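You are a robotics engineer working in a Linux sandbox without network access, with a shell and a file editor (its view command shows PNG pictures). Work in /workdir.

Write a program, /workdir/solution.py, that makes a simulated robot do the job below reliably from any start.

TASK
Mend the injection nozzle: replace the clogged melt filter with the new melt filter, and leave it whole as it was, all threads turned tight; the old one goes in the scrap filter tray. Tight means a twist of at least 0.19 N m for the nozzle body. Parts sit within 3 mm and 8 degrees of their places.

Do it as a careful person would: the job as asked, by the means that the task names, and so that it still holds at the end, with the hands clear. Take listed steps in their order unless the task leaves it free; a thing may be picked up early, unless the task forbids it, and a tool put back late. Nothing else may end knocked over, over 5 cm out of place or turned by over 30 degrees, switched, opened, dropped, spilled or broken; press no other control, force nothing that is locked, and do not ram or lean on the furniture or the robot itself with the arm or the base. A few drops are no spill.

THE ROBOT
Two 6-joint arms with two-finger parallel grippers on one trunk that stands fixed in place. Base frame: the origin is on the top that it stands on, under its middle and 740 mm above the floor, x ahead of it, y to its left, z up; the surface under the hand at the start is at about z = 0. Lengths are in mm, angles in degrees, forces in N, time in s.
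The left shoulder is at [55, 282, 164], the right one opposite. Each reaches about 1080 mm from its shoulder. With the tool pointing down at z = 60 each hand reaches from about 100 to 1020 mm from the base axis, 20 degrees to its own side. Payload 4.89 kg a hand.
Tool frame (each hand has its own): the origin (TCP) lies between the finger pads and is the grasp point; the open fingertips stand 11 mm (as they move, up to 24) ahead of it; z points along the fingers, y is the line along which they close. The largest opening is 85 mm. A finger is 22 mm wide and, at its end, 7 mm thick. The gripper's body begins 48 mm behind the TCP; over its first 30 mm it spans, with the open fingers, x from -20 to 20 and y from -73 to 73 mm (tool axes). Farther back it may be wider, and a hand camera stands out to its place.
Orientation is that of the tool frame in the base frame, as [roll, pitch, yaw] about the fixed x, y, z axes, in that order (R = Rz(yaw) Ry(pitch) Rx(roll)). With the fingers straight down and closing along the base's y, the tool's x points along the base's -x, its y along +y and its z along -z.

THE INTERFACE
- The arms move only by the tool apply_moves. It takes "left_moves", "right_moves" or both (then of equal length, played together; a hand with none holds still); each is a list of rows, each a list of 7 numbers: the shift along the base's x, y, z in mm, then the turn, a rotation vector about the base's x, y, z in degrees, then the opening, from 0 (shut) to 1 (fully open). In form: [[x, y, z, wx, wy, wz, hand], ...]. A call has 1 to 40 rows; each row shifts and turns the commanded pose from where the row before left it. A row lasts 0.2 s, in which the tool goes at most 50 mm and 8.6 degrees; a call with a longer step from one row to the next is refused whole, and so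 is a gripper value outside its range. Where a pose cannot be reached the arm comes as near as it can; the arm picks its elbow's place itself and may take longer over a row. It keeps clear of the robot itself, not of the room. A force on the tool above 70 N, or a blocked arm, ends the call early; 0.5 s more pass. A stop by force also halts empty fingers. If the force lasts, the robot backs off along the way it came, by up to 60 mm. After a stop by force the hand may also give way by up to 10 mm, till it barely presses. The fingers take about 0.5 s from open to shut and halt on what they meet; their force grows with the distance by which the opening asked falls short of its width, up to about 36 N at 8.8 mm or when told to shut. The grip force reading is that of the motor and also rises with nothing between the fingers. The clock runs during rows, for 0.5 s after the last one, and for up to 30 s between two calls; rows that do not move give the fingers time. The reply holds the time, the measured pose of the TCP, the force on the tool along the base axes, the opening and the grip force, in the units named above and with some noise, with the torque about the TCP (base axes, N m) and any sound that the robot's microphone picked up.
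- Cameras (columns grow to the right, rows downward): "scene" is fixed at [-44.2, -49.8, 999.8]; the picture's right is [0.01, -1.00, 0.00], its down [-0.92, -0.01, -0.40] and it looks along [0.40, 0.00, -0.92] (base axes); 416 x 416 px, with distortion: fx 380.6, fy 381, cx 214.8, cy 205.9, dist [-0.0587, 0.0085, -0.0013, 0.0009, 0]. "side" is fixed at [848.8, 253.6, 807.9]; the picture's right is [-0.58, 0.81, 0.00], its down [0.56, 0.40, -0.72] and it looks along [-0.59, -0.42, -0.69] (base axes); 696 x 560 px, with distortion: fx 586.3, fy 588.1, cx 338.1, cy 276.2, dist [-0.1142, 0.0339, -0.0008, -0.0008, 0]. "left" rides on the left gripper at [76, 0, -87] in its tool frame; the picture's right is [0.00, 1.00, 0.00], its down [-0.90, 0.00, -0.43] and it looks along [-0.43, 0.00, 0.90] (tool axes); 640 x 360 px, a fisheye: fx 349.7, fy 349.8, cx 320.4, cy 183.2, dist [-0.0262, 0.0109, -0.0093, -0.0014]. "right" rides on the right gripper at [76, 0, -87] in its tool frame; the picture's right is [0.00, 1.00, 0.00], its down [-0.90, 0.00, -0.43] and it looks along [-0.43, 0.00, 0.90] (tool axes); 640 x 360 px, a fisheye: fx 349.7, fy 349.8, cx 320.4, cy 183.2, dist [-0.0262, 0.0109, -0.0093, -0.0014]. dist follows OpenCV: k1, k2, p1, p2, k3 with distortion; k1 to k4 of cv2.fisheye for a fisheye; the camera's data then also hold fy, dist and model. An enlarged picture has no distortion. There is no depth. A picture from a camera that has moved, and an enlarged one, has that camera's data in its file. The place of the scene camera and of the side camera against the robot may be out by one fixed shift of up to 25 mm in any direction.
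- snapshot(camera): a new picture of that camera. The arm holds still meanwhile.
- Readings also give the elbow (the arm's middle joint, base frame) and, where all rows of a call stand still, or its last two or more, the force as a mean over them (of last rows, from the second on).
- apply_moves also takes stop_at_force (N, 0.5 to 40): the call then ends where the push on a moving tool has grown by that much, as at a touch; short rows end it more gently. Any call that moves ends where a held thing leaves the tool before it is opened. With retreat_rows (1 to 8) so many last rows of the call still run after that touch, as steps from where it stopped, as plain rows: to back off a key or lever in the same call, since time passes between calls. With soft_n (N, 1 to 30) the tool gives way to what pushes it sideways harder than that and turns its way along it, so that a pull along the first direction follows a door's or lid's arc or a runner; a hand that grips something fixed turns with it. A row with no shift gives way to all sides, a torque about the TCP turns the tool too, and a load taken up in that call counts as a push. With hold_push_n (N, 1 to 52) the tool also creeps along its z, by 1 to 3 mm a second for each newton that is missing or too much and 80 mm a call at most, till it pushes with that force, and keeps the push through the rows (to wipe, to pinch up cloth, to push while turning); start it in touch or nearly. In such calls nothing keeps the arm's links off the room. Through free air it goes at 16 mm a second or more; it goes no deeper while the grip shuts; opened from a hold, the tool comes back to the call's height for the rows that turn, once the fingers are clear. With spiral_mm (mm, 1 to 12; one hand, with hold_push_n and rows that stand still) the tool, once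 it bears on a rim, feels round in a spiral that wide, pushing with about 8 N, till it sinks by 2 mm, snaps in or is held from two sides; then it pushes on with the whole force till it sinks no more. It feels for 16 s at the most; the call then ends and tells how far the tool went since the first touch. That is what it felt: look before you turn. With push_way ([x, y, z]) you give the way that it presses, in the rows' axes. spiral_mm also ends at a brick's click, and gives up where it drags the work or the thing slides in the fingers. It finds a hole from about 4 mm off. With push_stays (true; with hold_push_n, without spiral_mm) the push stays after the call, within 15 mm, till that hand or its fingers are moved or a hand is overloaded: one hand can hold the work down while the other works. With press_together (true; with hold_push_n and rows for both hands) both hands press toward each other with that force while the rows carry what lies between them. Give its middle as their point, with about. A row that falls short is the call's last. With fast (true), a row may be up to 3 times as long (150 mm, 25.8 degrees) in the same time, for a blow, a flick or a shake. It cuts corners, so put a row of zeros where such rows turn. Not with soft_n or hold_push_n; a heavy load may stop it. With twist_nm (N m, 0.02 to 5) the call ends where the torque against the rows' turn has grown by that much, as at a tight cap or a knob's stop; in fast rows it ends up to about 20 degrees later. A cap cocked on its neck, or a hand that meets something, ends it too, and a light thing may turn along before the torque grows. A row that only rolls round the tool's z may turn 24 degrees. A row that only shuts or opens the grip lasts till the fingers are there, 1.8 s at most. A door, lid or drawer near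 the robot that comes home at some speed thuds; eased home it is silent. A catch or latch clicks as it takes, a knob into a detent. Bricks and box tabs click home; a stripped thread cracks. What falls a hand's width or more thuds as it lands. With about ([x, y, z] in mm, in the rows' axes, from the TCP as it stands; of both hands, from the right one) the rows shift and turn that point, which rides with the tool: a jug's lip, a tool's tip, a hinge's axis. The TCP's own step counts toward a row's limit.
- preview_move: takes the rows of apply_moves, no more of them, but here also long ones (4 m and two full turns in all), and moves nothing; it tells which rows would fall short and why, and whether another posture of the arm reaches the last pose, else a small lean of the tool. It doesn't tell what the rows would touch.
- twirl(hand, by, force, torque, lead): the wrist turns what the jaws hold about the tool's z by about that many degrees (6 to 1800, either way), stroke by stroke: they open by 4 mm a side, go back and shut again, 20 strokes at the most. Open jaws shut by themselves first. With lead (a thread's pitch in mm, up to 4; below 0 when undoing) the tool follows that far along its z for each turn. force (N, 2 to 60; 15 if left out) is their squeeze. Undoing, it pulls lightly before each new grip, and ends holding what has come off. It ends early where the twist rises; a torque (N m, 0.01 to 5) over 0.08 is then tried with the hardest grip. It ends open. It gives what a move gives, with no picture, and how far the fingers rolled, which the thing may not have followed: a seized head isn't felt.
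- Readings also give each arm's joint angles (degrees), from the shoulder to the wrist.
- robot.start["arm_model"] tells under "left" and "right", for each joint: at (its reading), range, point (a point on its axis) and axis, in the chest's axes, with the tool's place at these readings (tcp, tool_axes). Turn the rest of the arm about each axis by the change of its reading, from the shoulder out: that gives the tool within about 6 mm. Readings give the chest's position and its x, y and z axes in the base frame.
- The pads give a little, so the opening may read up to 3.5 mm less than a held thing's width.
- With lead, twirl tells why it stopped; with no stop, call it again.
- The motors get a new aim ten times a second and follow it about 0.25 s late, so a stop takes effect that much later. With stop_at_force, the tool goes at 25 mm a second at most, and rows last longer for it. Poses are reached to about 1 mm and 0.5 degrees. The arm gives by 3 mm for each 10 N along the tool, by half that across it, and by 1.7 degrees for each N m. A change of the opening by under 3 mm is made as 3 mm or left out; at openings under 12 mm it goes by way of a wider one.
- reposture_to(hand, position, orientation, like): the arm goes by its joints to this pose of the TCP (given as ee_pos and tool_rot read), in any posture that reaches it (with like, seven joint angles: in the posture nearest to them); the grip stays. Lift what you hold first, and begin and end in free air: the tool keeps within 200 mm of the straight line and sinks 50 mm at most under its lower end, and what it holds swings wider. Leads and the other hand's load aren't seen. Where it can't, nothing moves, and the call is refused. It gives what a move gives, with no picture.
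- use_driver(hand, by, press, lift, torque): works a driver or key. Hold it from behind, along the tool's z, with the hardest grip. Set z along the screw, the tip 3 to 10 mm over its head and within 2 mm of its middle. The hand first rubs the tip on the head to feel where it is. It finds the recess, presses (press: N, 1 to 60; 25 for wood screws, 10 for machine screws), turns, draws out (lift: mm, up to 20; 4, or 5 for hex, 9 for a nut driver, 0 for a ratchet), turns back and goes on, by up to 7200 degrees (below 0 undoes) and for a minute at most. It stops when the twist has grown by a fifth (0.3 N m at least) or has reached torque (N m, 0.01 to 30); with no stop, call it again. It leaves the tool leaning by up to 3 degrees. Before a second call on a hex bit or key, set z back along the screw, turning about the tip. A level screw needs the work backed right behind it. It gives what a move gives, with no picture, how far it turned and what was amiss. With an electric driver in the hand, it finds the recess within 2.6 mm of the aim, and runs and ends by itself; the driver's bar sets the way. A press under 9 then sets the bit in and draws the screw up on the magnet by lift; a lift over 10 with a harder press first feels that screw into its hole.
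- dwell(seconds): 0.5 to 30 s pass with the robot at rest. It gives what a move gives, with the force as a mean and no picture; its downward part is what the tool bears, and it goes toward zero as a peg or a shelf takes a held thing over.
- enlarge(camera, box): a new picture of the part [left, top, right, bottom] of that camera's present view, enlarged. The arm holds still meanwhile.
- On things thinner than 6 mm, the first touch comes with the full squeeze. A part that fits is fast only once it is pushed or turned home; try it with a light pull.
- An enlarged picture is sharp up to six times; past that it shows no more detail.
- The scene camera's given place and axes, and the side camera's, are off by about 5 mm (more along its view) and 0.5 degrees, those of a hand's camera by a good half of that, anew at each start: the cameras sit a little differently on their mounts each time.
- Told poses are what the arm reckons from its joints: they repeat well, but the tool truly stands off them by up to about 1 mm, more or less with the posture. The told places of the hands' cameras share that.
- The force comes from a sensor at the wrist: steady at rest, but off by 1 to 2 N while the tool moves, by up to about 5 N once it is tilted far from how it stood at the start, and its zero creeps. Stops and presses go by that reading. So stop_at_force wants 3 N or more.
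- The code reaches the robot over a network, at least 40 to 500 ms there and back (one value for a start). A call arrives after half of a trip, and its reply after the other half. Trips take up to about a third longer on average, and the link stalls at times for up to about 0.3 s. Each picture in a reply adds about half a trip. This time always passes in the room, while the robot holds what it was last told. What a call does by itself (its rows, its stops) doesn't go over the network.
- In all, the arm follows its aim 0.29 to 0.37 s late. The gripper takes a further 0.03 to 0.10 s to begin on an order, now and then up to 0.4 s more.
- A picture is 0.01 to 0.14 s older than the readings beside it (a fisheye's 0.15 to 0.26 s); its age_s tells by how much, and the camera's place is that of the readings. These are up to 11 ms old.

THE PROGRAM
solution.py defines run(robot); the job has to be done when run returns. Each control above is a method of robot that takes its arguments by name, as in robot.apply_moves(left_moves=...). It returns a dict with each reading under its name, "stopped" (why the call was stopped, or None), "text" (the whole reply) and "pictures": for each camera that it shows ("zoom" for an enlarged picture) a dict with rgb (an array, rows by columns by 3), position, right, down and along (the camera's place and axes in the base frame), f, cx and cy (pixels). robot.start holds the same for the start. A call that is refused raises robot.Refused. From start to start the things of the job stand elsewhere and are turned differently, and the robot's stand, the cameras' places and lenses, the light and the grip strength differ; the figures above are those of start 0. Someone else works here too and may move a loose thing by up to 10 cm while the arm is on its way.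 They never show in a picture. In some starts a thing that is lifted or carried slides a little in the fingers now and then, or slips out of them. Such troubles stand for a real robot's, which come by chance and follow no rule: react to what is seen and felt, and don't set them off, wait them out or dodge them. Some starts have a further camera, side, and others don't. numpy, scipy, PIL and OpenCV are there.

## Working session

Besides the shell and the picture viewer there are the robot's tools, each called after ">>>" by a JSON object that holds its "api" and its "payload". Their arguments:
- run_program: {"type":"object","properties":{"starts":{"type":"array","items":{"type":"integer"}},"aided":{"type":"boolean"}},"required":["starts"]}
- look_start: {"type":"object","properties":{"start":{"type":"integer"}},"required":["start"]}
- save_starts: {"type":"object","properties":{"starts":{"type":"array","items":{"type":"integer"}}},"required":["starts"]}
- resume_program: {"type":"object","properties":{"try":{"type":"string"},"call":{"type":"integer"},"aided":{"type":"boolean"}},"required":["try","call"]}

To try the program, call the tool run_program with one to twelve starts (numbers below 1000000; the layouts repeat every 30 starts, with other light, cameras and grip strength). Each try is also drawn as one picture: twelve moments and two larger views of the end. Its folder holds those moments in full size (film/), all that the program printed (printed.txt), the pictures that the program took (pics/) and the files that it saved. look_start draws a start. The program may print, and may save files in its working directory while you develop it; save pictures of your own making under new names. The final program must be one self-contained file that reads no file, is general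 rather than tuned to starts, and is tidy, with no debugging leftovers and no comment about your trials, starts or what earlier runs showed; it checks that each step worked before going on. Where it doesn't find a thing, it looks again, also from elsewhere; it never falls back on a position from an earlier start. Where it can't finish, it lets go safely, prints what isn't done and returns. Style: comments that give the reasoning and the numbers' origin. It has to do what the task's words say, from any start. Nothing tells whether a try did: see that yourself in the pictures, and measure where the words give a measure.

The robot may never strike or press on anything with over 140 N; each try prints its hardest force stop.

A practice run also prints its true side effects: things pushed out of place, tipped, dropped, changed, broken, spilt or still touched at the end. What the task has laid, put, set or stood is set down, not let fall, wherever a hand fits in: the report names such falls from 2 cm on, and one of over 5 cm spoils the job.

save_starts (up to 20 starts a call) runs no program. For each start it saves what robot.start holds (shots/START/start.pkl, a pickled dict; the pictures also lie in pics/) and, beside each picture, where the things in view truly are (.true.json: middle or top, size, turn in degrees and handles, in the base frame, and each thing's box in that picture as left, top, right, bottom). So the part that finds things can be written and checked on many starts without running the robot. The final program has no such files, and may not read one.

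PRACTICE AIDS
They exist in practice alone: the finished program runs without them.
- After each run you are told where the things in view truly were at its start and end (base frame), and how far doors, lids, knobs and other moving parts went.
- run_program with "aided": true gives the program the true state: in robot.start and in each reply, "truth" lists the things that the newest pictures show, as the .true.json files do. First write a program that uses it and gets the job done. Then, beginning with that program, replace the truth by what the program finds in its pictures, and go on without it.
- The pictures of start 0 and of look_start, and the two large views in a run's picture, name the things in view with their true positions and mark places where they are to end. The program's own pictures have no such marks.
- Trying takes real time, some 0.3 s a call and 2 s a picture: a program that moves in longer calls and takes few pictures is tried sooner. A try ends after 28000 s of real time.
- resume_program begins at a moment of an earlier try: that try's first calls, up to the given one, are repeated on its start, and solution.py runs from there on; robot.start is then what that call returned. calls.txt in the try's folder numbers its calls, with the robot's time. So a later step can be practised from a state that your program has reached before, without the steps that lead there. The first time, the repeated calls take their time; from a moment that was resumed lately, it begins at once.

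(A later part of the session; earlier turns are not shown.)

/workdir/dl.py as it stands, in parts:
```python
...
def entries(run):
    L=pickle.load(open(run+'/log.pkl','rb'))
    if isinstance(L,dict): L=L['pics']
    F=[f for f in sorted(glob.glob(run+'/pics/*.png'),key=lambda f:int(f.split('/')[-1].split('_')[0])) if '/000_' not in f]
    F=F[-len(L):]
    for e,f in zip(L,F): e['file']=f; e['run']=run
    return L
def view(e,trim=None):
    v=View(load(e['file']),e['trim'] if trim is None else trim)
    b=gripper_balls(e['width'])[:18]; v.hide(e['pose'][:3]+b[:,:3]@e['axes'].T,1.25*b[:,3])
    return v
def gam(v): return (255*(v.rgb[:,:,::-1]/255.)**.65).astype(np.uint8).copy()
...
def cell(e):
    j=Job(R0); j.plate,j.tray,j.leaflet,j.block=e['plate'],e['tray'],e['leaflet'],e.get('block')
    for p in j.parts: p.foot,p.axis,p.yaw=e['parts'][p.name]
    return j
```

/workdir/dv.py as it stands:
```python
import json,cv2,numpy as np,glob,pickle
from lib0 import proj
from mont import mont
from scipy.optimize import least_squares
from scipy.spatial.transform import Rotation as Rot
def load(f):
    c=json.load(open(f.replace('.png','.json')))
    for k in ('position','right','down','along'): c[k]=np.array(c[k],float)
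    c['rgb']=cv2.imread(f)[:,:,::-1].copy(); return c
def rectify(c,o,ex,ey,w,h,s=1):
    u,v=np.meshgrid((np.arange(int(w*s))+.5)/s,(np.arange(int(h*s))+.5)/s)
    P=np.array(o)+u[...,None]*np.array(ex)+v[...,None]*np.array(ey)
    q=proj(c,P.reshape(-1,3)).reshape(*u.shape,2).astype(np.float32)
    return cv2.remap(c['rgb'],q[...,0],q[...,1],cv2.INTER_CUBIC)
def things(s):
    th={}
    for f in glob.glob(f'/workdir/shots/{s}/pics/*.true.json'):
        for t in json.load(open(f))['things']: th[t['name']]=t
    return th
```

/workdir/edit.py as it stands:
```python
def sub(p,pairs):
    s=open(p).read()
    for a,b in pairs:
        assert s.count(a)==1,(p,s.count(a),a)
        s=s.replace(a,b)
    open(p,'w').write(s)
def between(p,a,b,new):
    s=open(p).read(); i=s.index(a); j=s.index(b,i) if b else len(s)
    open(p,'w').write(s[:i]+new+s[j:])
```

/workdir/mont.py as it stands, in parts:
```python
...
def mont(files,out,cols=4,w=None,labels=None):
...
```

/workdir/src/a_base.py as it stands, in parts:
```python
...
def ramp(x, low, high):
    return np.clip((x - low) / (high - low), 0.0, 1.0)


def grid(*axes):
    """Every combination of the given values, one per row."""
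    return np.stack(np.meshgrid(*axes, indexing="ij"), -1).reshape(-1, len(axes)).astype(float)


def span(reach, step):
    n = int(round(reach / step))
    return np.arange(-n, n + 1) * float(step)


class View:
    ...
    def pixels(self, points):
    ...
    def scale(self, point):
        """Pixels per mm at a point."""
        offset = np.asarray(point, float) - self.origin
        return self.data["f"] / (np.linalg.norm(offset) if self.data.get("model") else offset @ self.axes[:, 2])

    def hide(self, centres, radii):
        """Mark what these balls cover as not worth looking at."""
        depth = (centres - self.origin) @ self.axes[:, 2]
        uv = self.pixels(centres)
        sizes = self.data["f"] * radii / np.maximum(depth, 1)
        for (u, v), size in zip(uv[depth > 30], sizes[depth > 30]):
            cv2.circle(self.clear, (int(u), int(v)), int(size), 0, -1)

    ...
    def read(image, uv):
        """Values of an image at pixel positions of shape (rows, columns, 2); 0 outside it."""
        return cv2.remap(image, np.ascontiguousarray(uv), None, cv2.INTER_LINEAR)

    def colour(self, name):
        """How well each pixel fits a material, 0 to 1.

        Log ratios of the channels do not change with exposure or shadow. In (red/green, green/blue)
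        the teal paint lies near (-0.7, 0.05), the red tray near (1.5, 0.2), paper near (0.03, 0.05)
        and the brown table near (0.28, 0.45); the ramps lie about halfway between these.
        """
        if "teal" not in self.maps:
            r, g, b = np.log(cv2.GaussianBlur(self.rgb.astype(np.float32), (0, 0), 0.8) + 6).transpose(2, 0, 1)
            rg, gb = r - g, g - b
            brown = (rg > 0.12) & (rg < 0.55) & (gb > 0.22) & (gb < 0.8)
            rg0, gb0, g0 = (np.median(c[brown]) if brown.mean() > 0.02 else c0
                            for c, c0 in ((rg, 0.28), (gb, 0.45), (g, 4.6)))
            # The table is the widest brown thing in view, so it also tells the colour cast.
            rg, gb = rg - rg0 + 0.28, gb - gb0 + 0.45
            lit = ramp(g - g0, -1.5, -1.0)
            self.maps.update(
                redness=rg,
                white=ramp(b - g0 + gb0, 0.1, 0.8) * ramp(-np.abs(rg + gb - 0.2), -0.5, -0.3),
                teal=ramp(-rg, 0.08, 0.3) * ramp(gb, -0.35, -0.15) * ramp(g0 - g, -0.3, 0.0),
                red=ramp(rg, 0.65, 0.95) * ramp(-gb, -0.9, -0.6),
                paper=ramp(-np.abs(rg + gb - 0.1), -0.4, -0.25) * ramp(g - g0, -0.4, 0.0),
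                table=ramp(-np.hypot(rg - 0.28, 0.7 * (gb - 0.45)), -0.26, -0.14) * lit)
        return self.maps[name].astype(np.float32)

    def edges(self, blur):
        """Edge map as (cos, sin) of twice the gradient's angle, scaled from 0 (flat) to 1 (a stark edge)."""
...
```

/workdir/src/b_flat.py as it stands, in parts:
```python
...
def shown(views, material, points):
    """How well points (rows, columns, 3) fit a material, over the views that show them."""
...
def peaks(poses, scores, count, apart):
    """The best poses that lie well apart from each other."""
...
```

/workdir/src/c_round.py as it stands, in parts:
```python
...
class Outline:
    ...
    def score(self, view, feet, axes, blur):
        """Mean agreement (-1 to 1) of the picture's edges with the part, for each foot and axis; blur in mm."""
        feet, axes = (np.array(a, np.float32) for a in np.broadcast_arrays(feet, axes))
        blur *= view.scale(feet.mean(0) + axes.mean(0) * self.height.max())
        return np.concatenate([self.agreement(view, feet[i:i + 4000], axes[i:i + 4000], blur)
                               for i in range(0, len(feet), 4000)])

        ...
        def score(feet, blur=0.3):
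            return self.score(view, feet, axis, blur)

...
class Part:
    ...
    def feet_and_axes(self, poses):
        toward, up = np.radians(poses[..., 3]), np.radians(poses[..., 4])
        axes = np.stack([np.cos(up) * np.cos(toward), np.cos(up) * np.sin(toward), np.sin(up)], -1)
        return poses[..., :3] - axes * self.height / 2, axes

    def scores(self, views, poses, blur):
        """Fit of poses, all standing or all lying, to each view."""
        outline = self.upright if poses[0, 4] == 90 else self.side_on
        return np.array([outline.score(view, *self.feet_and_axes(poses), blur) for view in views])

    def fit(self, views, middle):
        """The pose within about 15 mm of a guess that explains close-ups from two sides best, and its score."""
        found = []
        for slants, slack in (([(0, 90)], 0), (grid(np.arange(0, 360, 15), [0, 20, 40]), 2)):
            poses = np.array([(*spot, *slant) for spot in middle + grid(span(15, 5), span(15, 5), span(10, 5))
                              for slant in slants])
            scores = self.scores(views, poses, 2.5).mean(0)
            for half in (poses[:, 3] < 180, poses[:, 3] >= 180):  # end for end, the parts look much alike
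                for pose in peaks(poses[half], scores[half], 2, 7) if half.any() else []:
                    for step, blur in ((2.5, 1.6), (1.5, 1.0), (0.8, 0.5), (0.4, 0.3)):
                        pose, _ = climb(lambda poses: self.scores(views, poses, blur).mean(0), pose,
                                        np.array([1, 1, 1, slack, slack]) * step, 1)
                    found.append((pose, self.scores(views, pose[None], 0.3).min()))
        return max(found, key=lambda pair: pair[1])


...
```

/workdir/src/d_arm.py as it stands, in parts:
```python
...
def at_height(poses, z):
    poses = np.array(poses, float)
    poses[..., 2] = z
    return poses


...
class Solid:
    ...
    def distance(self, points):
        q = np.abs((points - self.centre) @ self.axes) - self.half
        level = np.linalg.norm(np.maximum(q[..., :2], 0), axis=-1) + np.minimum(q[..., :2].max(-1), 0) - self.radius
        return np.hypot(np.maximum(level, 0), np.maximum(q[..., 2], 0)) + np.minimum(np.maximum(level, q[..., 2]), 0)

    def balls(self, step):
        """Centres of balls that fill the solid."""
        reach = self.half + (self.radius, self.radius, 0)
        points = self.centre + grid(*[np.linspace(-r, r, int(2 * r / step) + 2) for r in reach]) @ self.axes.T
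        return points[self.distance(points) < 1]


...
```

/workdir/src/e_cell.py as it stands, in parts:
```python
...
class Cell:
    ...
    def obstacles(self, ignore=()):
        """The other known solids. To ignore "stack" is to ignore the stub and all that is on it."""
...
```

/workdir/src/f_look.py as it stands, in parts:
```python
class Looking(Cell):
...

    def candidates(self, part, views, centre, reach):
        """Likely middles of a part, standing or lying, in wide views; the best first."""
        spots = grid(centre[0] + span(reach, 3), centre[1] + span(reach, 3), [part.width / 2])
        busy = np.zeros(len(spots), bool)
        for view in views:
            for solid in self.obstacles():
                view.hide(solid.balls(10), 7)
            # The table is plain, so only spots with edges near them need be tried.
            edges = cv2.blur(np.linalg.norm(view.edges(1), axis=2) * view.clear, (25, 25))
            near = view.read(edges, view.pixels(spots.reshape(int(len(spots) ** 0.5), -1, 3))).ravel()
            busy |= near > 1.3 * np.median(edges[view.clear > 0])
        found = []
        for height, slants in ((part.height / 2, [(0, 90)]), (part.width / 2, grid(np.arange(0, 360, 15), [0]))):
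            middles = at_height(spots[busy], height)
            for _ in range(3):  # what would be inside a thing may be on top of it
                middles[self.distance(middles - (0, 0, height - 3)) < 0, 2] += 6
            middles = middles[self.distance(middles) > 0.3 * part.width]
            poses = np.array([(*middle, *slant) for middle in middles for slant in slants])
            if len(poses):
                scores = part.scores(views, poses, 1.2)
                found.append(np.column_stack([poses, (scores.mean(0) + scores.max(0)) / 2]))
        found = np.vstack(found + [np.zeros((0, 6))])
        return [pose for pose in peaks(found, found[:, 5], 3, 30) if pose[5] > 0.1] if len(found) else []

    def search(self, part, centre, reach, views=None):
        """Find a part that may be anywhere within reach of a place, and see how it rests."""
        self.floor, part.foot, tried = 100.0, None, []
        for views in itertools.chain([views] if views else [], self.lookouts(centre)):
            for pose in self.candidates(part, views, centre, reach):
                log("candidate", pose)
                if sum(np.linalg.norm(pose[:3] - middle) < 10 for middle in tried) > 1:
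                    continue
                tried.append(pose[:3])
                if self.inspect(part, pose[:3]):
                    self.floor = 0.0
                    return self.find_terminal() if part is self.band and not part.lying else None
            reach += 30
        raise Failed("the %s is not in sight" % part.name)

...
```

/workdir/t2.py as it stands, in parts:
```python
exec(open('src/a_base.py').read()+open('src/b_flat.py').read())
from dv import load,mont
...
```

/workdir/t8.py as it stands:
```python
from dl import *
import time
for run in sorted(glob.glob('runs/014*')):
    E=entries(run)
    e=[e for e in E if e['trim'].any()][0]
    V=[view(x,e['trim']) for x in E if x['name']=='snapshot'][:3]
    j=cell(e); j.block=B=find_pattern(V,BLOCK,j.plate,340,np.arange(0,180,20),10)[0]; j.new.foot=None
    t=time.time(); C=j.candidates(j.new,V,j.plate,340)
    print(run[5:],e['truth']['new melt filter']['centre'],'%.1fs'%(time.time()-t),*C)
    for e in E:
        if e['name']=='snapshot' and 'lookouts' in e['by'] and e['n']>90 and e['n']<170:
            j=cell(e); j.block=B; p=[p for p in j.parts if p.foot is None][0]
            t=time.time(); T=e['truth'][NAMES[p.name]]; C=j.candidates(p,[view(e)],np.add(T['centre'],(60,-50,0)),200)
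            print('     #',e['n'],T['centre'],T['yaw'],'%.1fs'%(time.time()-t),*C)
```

```bash
cd /workdir && cat runs/014_start13/log.txt | cut -c1-220 | tail -70; echo; cat runs/014_start5/log.txt | cut -c1-220 | tail -30
```

```text
#137 t=294 measured nozzle body [863.8 398.6   0. ] 0.07 off [7.4 6.2 0. ] sight [-0.2  0.4]   TRUE [871.0, 517.0, 19.0] yaw 61.0 tilt 94
#137 t=294 travel left [961.3 371.6 216.7 -10.2 -10. ] room 12.00 need 11.00 tries 0 wait 0
#140 t=301 travel left [ 916.5  160.4  178.6 -142.5   10. ] room 12.00 need 11.00 tries 54 wait 0
#143 t=309 measured nozzle body [921.9 163.4   0. ] 0.05 off [-7.  -6.5  0. ] sight [-0.2 -0.2]   TRUE [871.0, 517.0, 19.0] yaw 61.0 tilt 94
#143 t=309 travel left [ 950.7  170.   174.6 -156.4   20. ] room 12.00 need 11.00 tries 0 wait 0
#146 t=312 measured nozzle body [973.9 176.6   0. ] 0.03 off [-5.  -5.8  0. ] sight [-0.1 -0.1]   TRUE [871.0, 517.0, 19.0] yaw 61.0 tilt 94
#146 t=312 travel left [898.9 538.1 220.   17.1   0. ] room 12.00 need 11.00 tries 46 wait 0
#149 t=321 travel left [853.9 404.9 180.    8.6   0. ] room 12.00 need 11.00 tries 0 wait 0
#152 t=325 measured nozzle body [845.  400.1   0. ] 0.07 off [-8.9 -4.8  0. ] sight [0.4 0. ]   TRUE [871.0, 517.0, 19.0] yaw 61.0 tilt 94
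#152 t=325 travel left [853.9 439.9 180.   11.2   0. ] room 12.00 need 11.00 tries 0 wait 0
#155 t=328 measured nozzle body [846.9 428.4   0. ] 0.11 off [ -7.  -11.5   0. ] sight [0.4 0. ]   TRUE [871.0, 517.0, 19.0] yaw 61.0 tilt 94
#155 t=328 travel left [ 698.9  538.1  220.  -127.6    0. ] room 12.00 need 11.00 tries 0 wait 0
#158 t=335 travel left [ 833.9  462.4  180.  -136.9    0. ] room 12.00 need 11.00 tries 0 wait 0
#161 t=339 measured nozzle body [828.6 455.9   0. ] 0.04 off [-5.3 -6.4  0. ] sight [-0.3 -0.3]   TRUE [871.0, 517.0, 19.0] yaw 61.0 tilt 94
#161 t=339 travel left [ 833.9  427.4  180.  -139.5    0. ] room 12.00 need 11.00 tries 0 wait 0
#164 t=343 measured nozzle body [831.8 427.    0. ] 0.05 off [-2.1 -0.4  0. ] sight [-0.3 -0.3]   TRUE [871.0, 517.0, 19.0] yaw 61.0 tilt 94
#164 t=343 travel left [598.9 364.9 220.    8.5   0. ] room 12.00 need 11.00 tries 6 wait 0
#167 t=351 travel left [778.9 367.4 180.    6.5   0. ] room 12.00 need 11.00 tries 10 wait 0
#170 t=356 measured nozzle body [789.8 371.5   0. ] 0.06 off [10.9  4.1  0. ] sight [0.5 0.1]   TRUE [871.0, 517.0, 19.0] yaw 61.0 tilt 94
#170 t=356 travel left [828.9 317.4 180.    2.3   0. ] room 12.00 need 11.00 tries 0 wait 0
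#173 t=360 measured nozzle body [838.4 314.2   0. ] 0.07 off [ 9.4 -3.2  0. ] sight [0.5 0. ]   TRUE [871.0, 517.0, 19.0] yaw 61.0 tilt 94
#173 t=360 travel left [698.9 191.7 220.   -8.3   0. ] room 12.00 need 11.00 tries 0 wait 0
#176 t=364 travel left [801.4 332.4 180.    3.6   0. ] room 12.00 need 11.00 tries 0 wait 0
#179 t=368 measured nozzle body [791.3 322.    0. ] 0.05 off [-10.1 -10.4   0. ] sight [ 0.4 -0. ]   TRUE [871.0, 517.0, 19.0] yaw 61.0 tilt 94
#179 t=368 travel left [801.4 367.4 180.    6.3   0. ] room 12.00 need 11.00 tries 0 wait 0
#182 t=371 measured nozzle body [809.8 370.2   0. ] 0.08 off [8.4 2.9 0. ] sight [0.5 0.1]   TRUE [871.0, 517.0, 19.0] yaw 61.0 tilt 94
#182 t=371 travel left [ 863.9  176.3  216.7 -156.4   10. ] room 12.00 need 11.00 tries 0 wait 0
#185 t=379 travel left [ 871.4  367.4  180.  -144.2    0. ] room 12.00 need 11.00 tries 0 wait 0
#188 t=383 measured nozzle body [869.5 371.6   0. ] 0.10 off [-1.9  4.2  0. ] sight [-0.4 -0.2]   TRUE [871.0, 517.0, 19.0] yaw 61.0 tilt 94
#188 t=383 travel left [ 853.9  479.9  180.  -136.     0. ] room 12.00 need 11.00 tries 0 wait 0
#191 t=387 measured nozzle body [860.  475.4   0. ] 0.03 off [ 6.1 -4.4  0. ] sight [-0.3 -0.3]   TRUE [871.0, 517.0, 19.0] yaw 61.0 tilt 94
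#191 t=387 FAILED screw_on_body the nozzle body is not in sight
Traceback (most recent call last):
  File "solution.py", line 1366, in run
    _run(SPY)
    ~~~~^^^^^
  File "solution.py", line 1311, in run
    Job(robot).work()
    ~~~~~~~~~~~~~~~^^
  File "solution.py", line 1306, in work
    self.persist(step)
    ~~~~~~~~~~~~^^^^^^
  File "solution.py", line 1294, in persist
    return step()
  File "solution.py", line 1254, in screw_on_body
    self.put_back(body, lambda hand: hand.yaws(body.foot), self.body_home, THREAD_START)
    ~~~~~~~~~~~~~^^^^^^^^^^^^^^^^^^^^^^^^^^^^^^^^^^^^^^^^^^^^^^^^^^^^^^^^^^^^^^^^^^^^^^^
  File "solution.py", line 1245, in put_back
    hand = self.fetch(part, lambda hand: [[(*part.foot[:2], part.foot[2] + part.grip, yaw, 0),
  File "solution.py", line 962, in fetch
    return self.pick(hand, part, plans)
           ~~~~~~~~~^^^^^^^^^^^^^^^^^^^
  File "solution.py", line 983, in pick
    options = np.array(plans(hand))
                       ~~~~~^^^^^^
  File "solution.py", line 1246, in <lambda>
    self.at_fixture(part, z, yaw + home - part.yaw)] for yaw in yaws(hand)])
                                                                ~~~~^^^^^^
  File "solution.py", line 1254, in <lambda>
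    self.put_back(body, lambda hand: hand.yaws(body.foot), self.body_home, THREAD_START)
                                     ~~~~~~~~~^^^^^^^^^^^
  File "solution.py", line 562, in yaws
    return self.heading(point) + yaws[np.argsort(np.abs(np.abs(yaws - now) - swing) + 0.2 * np.abs(yaws))]
           ~~~~~~~~~~~~^^^^^^^
  File "solution.py", line 510, in heading
    d = np.asarray(points, float)[..., :2] - self.shoulder[:2]
        ~~~~~~~~~~~~~~~~~~~~~~~~~^^^^^^^^^
IndexError: too many indices for array: array is 0-dimensional, but 1 were indexed
END calls 191 t=387 real 538

#210 t=356 travel left [843.7 371.9 116.   -8.7   0. ] room 12.00 need 11.00 tries 0 wait 0
#213 t=358 measured new filter [843.9 372.3   0. ] 0.39 off [0.2 0.4 0. ] sight [ 0.5 -0.1]   TRUE [746.0, 445.0, 9.0] yaw -39.0 tilt 90
#216 t=364 took new filter 0.00 [-0.2  0.1  0.   0.4 -0.2] [-0.3  0.1 -0.2]
#219 t=369 travel left [843.9 372.3 116.   -8.7   0. ] room 12.00 need 11.00 tries 0 wait 0
#222 t=371 measured new filter [843.9 372.2   0. ] 0.39 off [ 0.  -0.1  0. ] sight [ 0.5 -0.1]   TRUE [746.0, 445.0, 9.0] yaw -39.0 tilt 90
#225 t=377 took new filter 0.00 [-0.1  0.1 -0.2  0.2  0.3] [-0.5  0.   0.2]
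#228 t=383 travel left [843.9 372.2 116.   -8.7   0. ] room 12.00 need 11.00 tries 0 wait 0
#231 t=384 measured new filter [843.8 372.2   0. ] 0.38 off [-0.1  0.   0. ] sight [ 0.5 -0.1]   TRUE [746.0, 445.0, 9.0] yaw -39.0 tilt 90
#236 t=394 took new filter 0.00 [-0.6  0.9  0.3  0.2 -0.3] [-0.3  0.1 -0.5]
#239 t=399 travel left [843.8 372.2 116.   -8.7   0. ] room 12.00 need 11.00 tries 0 wait 0
#242 t=401 measured new filter [843.8 371.9   0. ] 0.39 off [ 0.  -0.2  0. ] sight [ 0.5 -0.1]   TRUE [746.0, 445.0, 9.0] yaw -39.0 tilt 90
#245 t=407 took new filter 0.00 [ 0.3 -0.2  0.6  0.2 -0.3] [-0.6  0.2 -0.3]
#247 t=411 FAILED fit_new_filter the new filter cannot be picked up
#248 t=413 travel left [843.8 371.9 116.   -8.7   0. ] room 12.00 need 11.00 tries 0 wait 0
#251 t=414 measured new filter [843.9 372.2   0. ] 0.39 off [0.1 0.2 0. ] sight [ 0.5 -0.1]   TRUE [746.0, 445.0, 9.0] yaw -39.0 tilt 90
#254 t=420 took new filter 0.00 [-0.   0.3  0.7 -0.3 -0.4] [-0.6  0.1 -0.3]
#257 t=426 travel left [843.9 372.2 116.   -8.7   0. ] room 12.00 need 11.00 tries 0 wait 0
#260 t=427 measured new filter [843.4 371.9   0. ] 0.39 off [-0.5 -0.2  0. ] sight [ 0.5 -0.1]   TRUE [746.0, 445.0, 9.0] yaw -39.0 tilt 90
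#264 t=435 took new filter 0.00 [ 0.4  0.1  0.2  0.1 -0.4] [-0.6 -0.1 -0.4]
#267 t=440 travel left [843.4 371.9 116.   -8.7   0. ] room 12.00 need 11.00 tries 0 wait 0
#270 t=442 measured new filter [843.8 372.2   0. ] 0.38 off [0.4 0.2 0. ] sight [ 0.5 -0.1]   TRUE [746.0, 445.0, 9.0] yaw -39.0 tilt 90
#273 t=449 took new filter 0.00 [-0.3 -0.1  0.   0.1  0. ] [-0.2  0.3 -0.7]
#276 t=454 travel left [843.8 372.2 116.   -8.7   0. ] room 12.00 need 11.00 tries 0 wait 0
#279 t=456 measured new filter [843.7 371.9   0. ] 0.38 off [-0.1 -0.2  0. ] sight [ 0.5 -0.1]   TRUE [746.0, 445.0, 9.0] yaw -39.0 tilt 90
#284 t=465 took new filter 0.00 [-0.1  0.8 -0.2  0.1  0. ] [ 0.   0.1 -0.5]
#287 t=470 travel left [843.7 371.9 116.   -8.7   0. ] room 12.00 need 11.00 tries 0 wait 0
#290 t=472 measured new filter [843.8 372.1   0. ] 0.38 off [0.1 0.2 0. ] sight [ 0.5 -0.1]   TRUE [746.0, 445.0, 9.0] yaw -39.0 tilt 90
#293 t=478 took new filter 0.00 [-0.1 -0.4  0.2 -0.  -0. ] [-0.6  0.2 -0.4]
#295 t=482 FAILED fit_new_filter the new filter cannot be picked up
END calls 295 t=482 real 618
```

```bash
cd /workdir && cat > t9.py <<'EOF'
from dl import *
ims=[];labs=[]
for run,lo,hi in (('runs/014_start5',99,150),('runs/014_start13',117,160)):
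    for e in entries(run):
        if lo<=e['n']<=hi and e['name']=='snapshot':
            ims.append(gam(view(e))); labs.append('%s #%d'%(run[5:],e['n']))
print(labs)
mont(ims[:2]+ims[-4:-2],'v/a.png',2,None,labs[:2]+labs[-4:-2])
EOF
python3 t9.py; sed -n 1,200p runs/014_start13/log.txt | grep -n -A8 '#11[0-9]' | cut -c1-200 | head -40; grep -A6 '#9[5-9]' runs/014_start5/log.txt | cut -c1-200 | head -30
```

```text
['014_start5 #104', '014_start13 #122', '014_start13 #131', '014_start13 #140', '014_start13 #149', '014_start13 #158']
59:#111 t=249 measured nozzle body [792.8 384.3   0. ] 0.68 off [ 0.1 -0.1  0. ] sight [-0.3  0.4]   TRUE [792.0, 385.0, 45.0] yaw 133.0 tilt 0
60:#111 t=249 hexagon 41.50 0.55 was 43.50   TRUE [792.0, 385.0, 45.0] yaw 133.0 tilt 0
61:#114 t=258 took nozzle body 34.70 [-0.  -0.3  0.2 -0.2 -0.3] [-0.4 -0.8  1.3]
62:#115 t=260 lifted nozzle body [ 0.6  0.1 -4.3] 34.70 None
63:#115 t=260 travel left [851.1 189.1 165.2  86.   -0.3] room 12.00 need 11.00 tries 4 wait 0
64:   #117 STOP stopped in row 5 (left hand): the held thing left the tool; the commanded pose is now the measured one
65:#117 t=263 FAILED screw_on_body the nozzle body left the fingers
66:#119 t=266 travel left [798.9 364.9 220.  -23.9   0. ] room 12.00 need 11.00 tries 0 wait 0
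67-#122 t=273 travel left [841.4 282.4 180.  -30.3   0. ] room 12.00 need 11.00 tries 0 wait 0
68-#125 t=277 measured nozzle body [849.3 278.2   0. ] 0.05 off [ 7.9 -4.1  0. ] sight [ 0.4 -0.2]   TRUE [871.0, 517.0, 19.0] yaw 61.0 tilt 94
69-#125 t=277 travel left [828.9 412.4 180.  -20.5   0. ] room 12.00 need 11.00 tries 0 wait 0
70-#128 t=280 measured nozzle body [832.3 423.6   0. ] 0.23 off [ 3.4 11.2  0. ] sight [ 0.4 -0.1]   TRUE [871.0, 517.0, 19.0] yaw 61.0 tilt 94
71-#128 t=280 travel left [798.9 364.9 220.  126.2   0. ] room 12.00 need 11.00 tries 0 wait 0
72-#131 t=288 travel left [856.4 357.4 180.  125.2   0. ] room 12.00 need 11.00 tries 0 wait 0
73-#134 t=291 measured nozzle body [867.9 350.9   0. ] 0.17 off [11.5 -6.5  0. ] sight [-0.2  0.3]   TRUE [871.0, 517.0, 19.0] yaw 61.0 tilt 94
74-#134 t=291 travel left [856.4 392.4 180.  127.7   0. ] room 12.00 need 11.00 tries 0 wait 0
#96 t=186 took new filter 18.00 [ 0.1 -0.2  0.6  0.3  0.2] [-0.3  0.4  0.6]
#97 t=188 lifted new filter [ 0.1  0.7 -1.1] 18.00 None
#97 t=188 travel left [850.8 188.4 115.6 128.    0.2] room 12.00 need 11.00 tries 10 wait 0
   #99 STOP stopped in row 6 (left hand): the held thing left the tool; the commanded pose is now the measured one
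#99 t=190 FAILED fit_new_filter the new filter left the fingers
#101 t=194 travel left [737.7 381.3 220.   -6.9   0. ] room 12.00 need 11.00 tries 0 wait 0
#104 t=199 travel left [837.7 371.3 136.   -8.7   0. ] room 12.00 need 11.00 tries 0 wait 0
#107 t=202 measured new filter [844.3 371.9   0. ] 0.39 off [6.6 0.6 0. ] sight [ 0.5 -0.1]   TRUE [746.0, 445.0, 9.0] yaw -39.0 tilt 90
#108 t=204 travel left [844.3 371.9 116.   -8.7   0. ] room 12.00 need 11.00 tries 0 wait 0
#111 t=206 measured new filter [843.8 372.    0. ] 0.39 off [-0.5  0.1  0. ] sight [ 0.5 -0.1]   TRUE [746.0, 445.0, 9.0] yaw -39.0 tilt 90
#114 t=212 took new filter 0.00 [-0.2 -0.  -0.5 -0.  -0.1] [0.  0.4 0.4]
```

View /workdir/v/a.png

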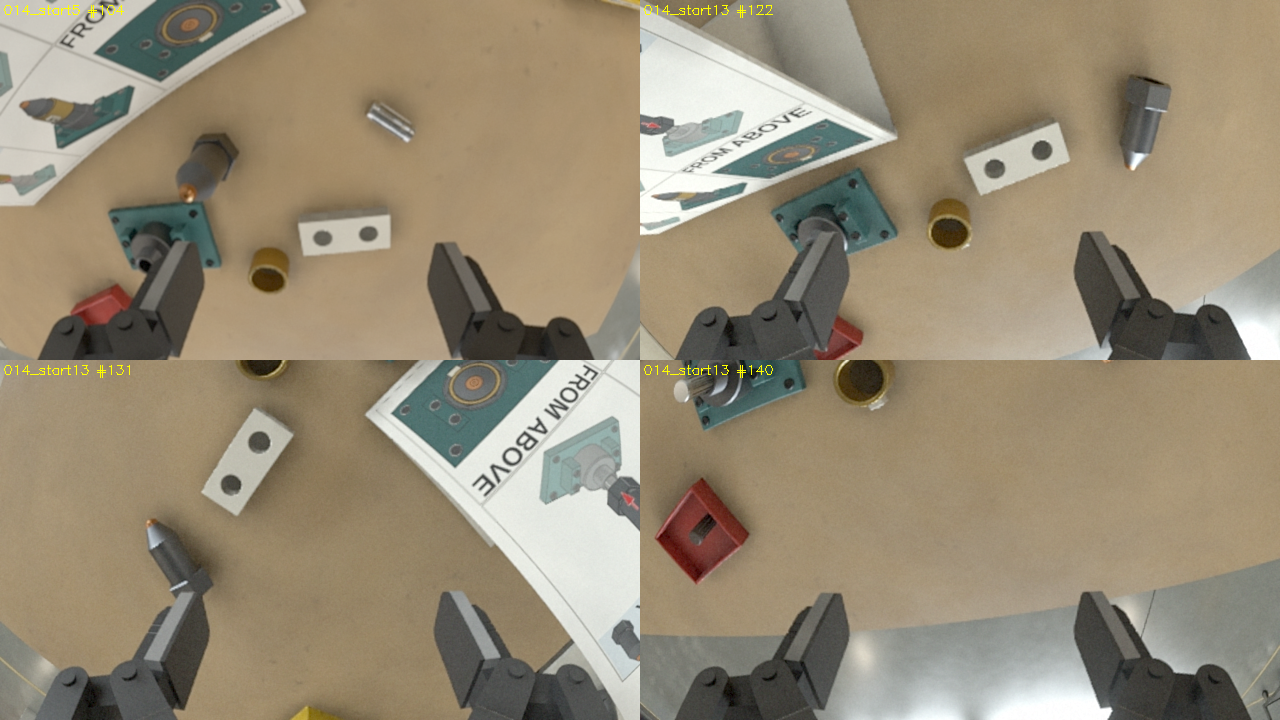

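```bash
cd /workdir && cat > t9.py <<'EOF'
from dl import *
E=entries('runs/014_start5')
e=[e for e in E if e['n']==104][0]; v=view(e); j=cell(e); p=j.new
print(e['truth']['new melt filter'])
for blur in (0.6,1.2):
  poses=np.array([(746+dx,445+dy,9,a,0) for dx in range(-30,31,1) for dy in range(-30,31,1) for a in range(0,360,15)],float)
  s=p.scores([v],poses,blur)[0]
  print(blur,*peaks(np.column_stack([poses,s]),s,4,8))
u=v.pixels(np.array([746,445,9.])).astype(int)
im=gam(v)[u[1]-45:u[1]+45,u[0]-45:u[0]+45]
cv2.imwrite('v/a.png',cv2.resize(im,None,fx=6,fy=6,interpolation=cv2.INTER_CUBIC))
print(e['trim'],v.scale([746,445,9]))
EOF
python3 t9.py
```

```text
{'name': 'new melt filter', 'centre': [746.0, 445.0, 9.0], 'size': [18.0, 18.0, 46.0], 'yaw': -39.0, 'tilt': 90, 'foot_top_z': [-3.0, 21.0]}
0.6 [761.   419.     9.   135.     0.     0.34] [769.   429.     9.   135.     0.     0.33] [748.   469.     9.   300.     0.     0.31] [776.  433.    9.  135.    0.    0.3]
1.2 [762.   421.     9.   135.     0.     0.35] [748.   469.     9.   300.     0.     0.35] [769.   429.     9.   135.     0.     0.34] [746.   445.     9.    45.     0.     0.32]
[ 1.46 -2.36  0.95  0.15  0.15  0.18] 1.1154469949875363
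```

View /workdir/v/a.png

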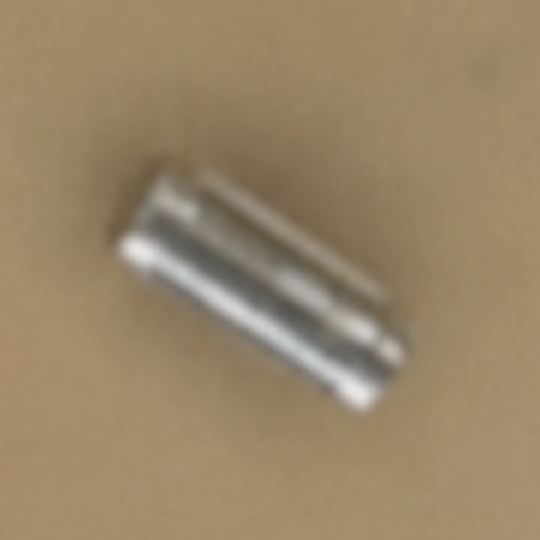

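```bash
cd /workdir && python3 - <<'EOF'
from edit import *
sub('src/a_base.py',[("""                table=ramp(-np.hypot(rg - 0.28, 0.7 * (gb - 0.45)), -0.26, -0.14) * lit)
""","""                table=ramp(-np.hypot(rg - 0.28, 0.7 * (gb - 0.45)), -0.26, -0.14) * lit)
            self.maps["ground"] = np.max([self.maps[k] for k in ("table", "teal", "red")], 0)
            self.maps["foreign"] = 1 - self.maps["ground"]
""")])
EOF
cat > t9.py <<'EOF'
from dl import *
ims=[];labs=[]
for run,ns in (('runs/014_start5',(104,)),('runs/014_start13',(122,140)),('runs/014_start18',(3,4,5,6,7,8,9)),('runs/014_start0',range(90,130))):
    for e in entries(run):
        if e['n'] in ns and e['name']=='snapshot':
            v=view(e); ims+=[gam(v),np.dstack([(255*v.colour('foreign')).astype(np.uint8)]*3)]; labs+=['%s #%d'%(run[5:],e['n']),'']
mont(ims[:12],'v/a.png',4,480,labs)
EOF
python3 t9.py
```

```text
(no output)
```

View /workdir/v/a.png

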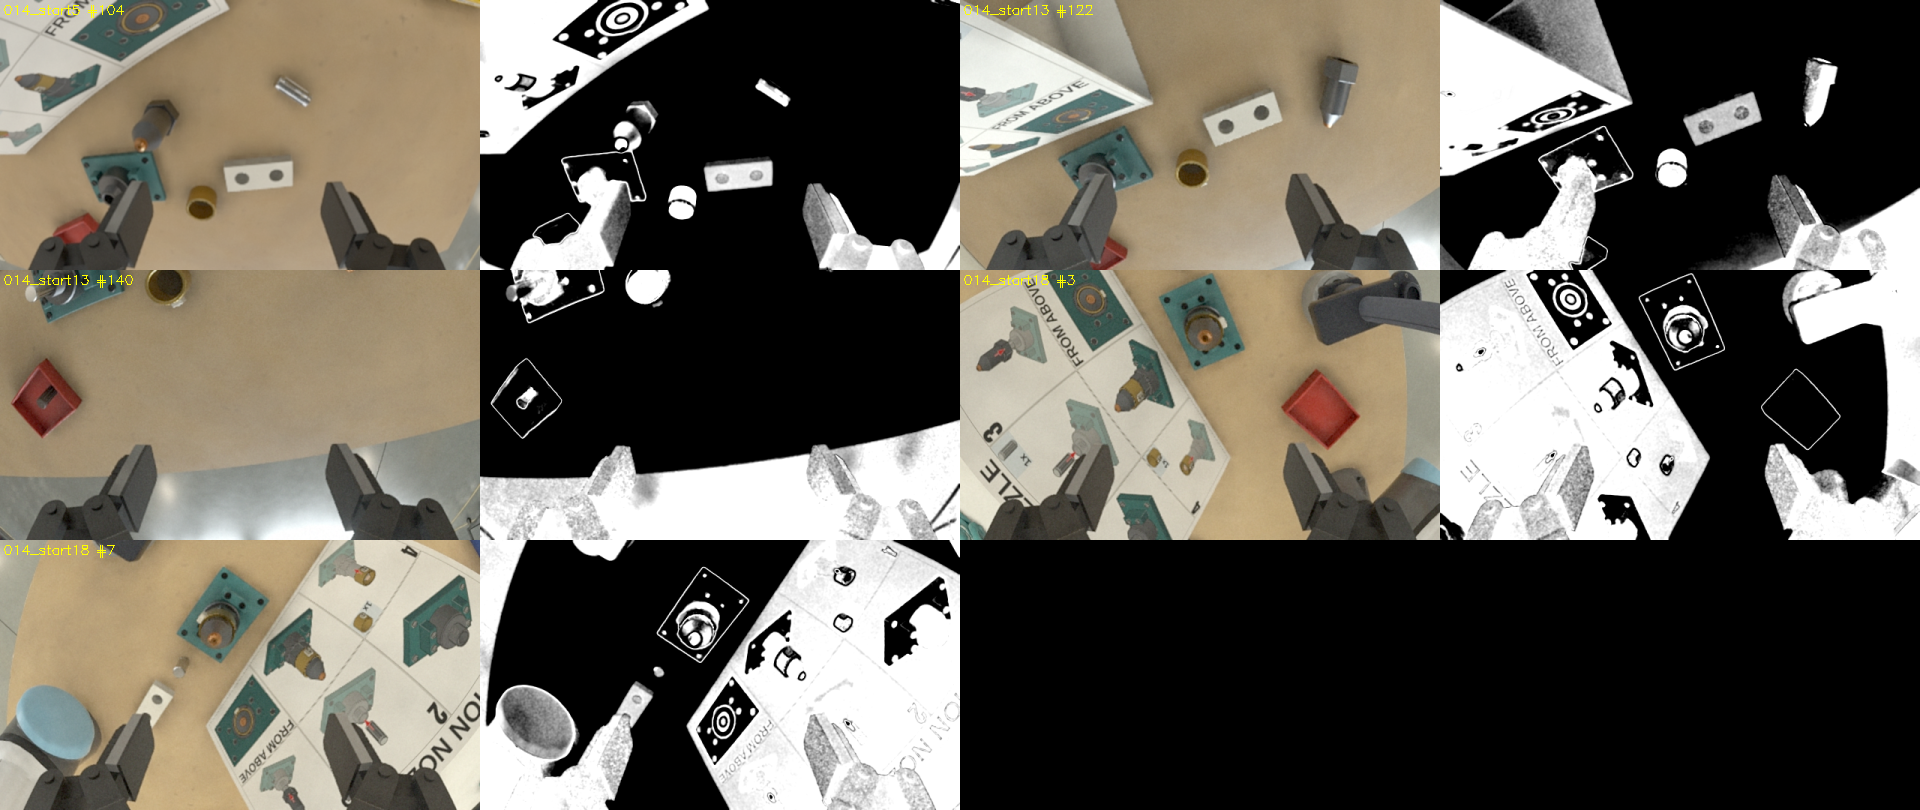

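```bash
cd /workdir && python3 - <<'EOF'
from edit import *
sub('src/a_base.py',[("""            self.maps["ground"] = np.max([self.maps[k] for k in ("table", "teal", "red")], 0)
            self.maps["foreign"] = 1 - self.maps["ground"]
""","""            self.maps["foreign"] = 1 - np.max([self.maps[k] for k in ("table", "teal", "red")], 0)
""")])
between('src/c_round.py','    def scores(self, views','    def fit(self','''    def scores(self, views, poses, blur):
        """Fit of poses, all standing or all lying, to each view."""
        feet, axes = self.feet_and_axes(poses)
        if poses[0, 4] == 90:
            return np.array([self.upright.score(view, feet, axes, blur) for view in views])
        # Any straight edge looks like a side of a lying part. But its back mirrors the ceiling, not the table.
        spine = feet[:, None] + axes[:, None] * np.linspace(0.1, 0.9, 7)[:, None] * self.height
        return np.array([self.side_on.score(view, feet, axes, blur) * shown([view], "foreign", spine) for view in views])

''')
between('src/f_look.py','    def candidates(','    def search(','''    def candidates(self, part, views, centre, reach):
        """Likely middles of a part, standing or lying, in wide views; the best first."""
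        spots = np.stack(np.meshgrid(centre[0] + span(reach, 3), centre[1] + span(reach, 3), part.width / 2), -1)[:, :, 0]
        busy, foreign = np.zeros((2, *spots.shape[:2]), bool)
        for view in views:
            for solid in self.obstacles():
                view.hide(solid.balls(10), 7)
            # The table is plain, so only spots with edges near them need be tried.
            edges = cv2.blur(np.linalg.norm(view.edges(1), axis=2) * view.clear, (25, 25))
            busy |= view.read(edges, view.pixels(spots)) > 1.3 * np.median(edges[view.clear > 0])
            foreign |= shown([view], "foreign", spots) > 0.5
        found = [np.zeros((0, 6))]
        for where, height, slants in ((busy, part.height / 2, [(0, 90)]),
                                      (busy & foreign, part.width / 2, grid(np.arange(0, 360, 15), [0]))):
            middles = at_height(spots[where], height)
            for _ in range(3):  # what would be inside a thing may be on top of it
                middles[self.distance(middles - (0, 0, height - 3)) < 0, 2] += 6
            poses = np.array([(*middle, *slant) for middle in middles[self.distance(middles) > 0.3 * part.width]
                              for slant in slants])
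            if len(poses):
                scores = part.scores(views, poses, 1.2)
                found.append(np.column_stack([poses, (scores.mean(0) + scores.max(0)) / 2]))
        found = np.vstack(found)
        found = found[found[:, 5] > 0.1]
        return peaks(found, found[:, 5], 3, 30) if len(found) else []

''')
EOF
python3 t8.py
```

```text
Traceback (most recent call last):
  File "/workdir/t8.py", line 8, in <module>
    t=time.time(); C=j.candidates(j.new,V,j.plate,340)
                     ~~~~~~~~~~~~^^^^^^^^^^^^^^^^^^^^^
  File "<string>", line 997, in candidates
  File "<string>", line 332, in scores
ValueError: operands could not be broadcast together with shapes (16944,) (16944,7) 
```

```bash
cd /workdir && python3 - <<'EOF'
from edit import *
sub('src/c_round.py',[("""        return np.array([self.side_on.score(view, feet, axes, blur) * shown([view], "foreign", spine) for view in views])
""","""        return np.array([self.side_on.score(view, feet, axes, blur) * shown([view], "foreign", spine).mean(1)
                         for view in views])
""")])
sub('src/a_base.py',[("""        return cv2.remap(image, np.ascontiguousarray(uv), None, cv2.INTER_LINEAR)
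""","""        return np.concatenate([cv2.remap(image, np.ascontiguousarray(uv[i:i + 30000]), None, cv2.INTER_LINEAR)
                               for i in range(0, len(uv), 30000)])  # the most rows that OpenCV takes
""")])
EOF
python3 t8.py
```

```text
014_start0 [313.0, 41.0, 23.0] 1.6s [309.95  41.12  23.     0.    90.     0.34] [267.95  14.12  35.     0.    90.     0.24] [267.95 -93.88  35.     0.    90.     0.23]
014_start13 [949.0, 191.0, 23.0] 0.9s [947.14 189.29  23.     0.    90.     0.49] [881.14 153.29  35.     0.    90.     0.24] [866.14 222.29  41.     0.    90.     0.24]
     # 122 [871.0, 517.0, 19.0] 61.0 0.3s [868.   518.    17.5  150.     0.     0.39] [805.   269.    45.     0.    90.     0.18] [859.   479.    45.     0.    90.     0.17]
     # 131 [871.0, 517.0, 19.0] 61.0 0.3s [874.   518.    17.5  330.     0.     0.28] [883.   464.    45.     0.    90.     0.14] [844.   515.    17.5    0.     0.     0.11]
     # 140 [871.0, 517.0, 19.0] 61.0 0.1s [874.   269.    45.     0.    90.     0.15]
     # 149 [871.0, 517.0, 19.0] 61.0 0.3s [871.  515.   17.5 330.    0.    0.3] [847.   533.    45.     0.    90.     0.14] [886.   479.    45.     0.    90.     0.11]
     # 158 [871.0, 517.0, 19.0] 61.0 0.4s [871.  518.   17.5 330.    0.    0.3] [811.  551.   45.    0.   90.    0.2] [886.   266.    45.     0.    90.     0.12]
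     # 167 [871.0, 517.0, 19.0] 61.0 0.2s
014_start18 [194.0, -137.0, 23.0] 1.6s [ 191.18 -137.68   23.      0.     90.      0.32] [170.18  -5.68  35.     0.    90.     0.27] [167.18 -74.68  35.     0.    90.     0.26]
014_start25 [222.0, -380.0, 23.0] 3.6s [ 222.85 -376.29   23.      0.     90.      0.51] [ 267.85 -175.29   35.      0.     90.      0.26] [  15.85 -406.29    9.    135.      0.      0.24]
014_start29 [281.0, -237.0, 23.0] 3.2s [ 278.53 -236.96   23.      0.     90.      0.34] [ 215.53 -104.96   35.      0.     90.      0.28] [ 215.53 -194.96   35.      0.     90.      0.24]
014_start5 [719.0, 412.0, 23.0] 1.1s [724.7  407.54  23.     0.    90.     0.35] [880.7  224.54  35.     0.    90.     0.28] [880.7  152.54  35.     0.    90.     0.27]
     # 104 [746.0, 445.0, 9.0] -39.0 0.2s [749.   443.     9.    45.     0.     0.25] [809.   194.    35.     0.    90.     0.23] [725.   422.    23.     0.    90.     0.16]
```

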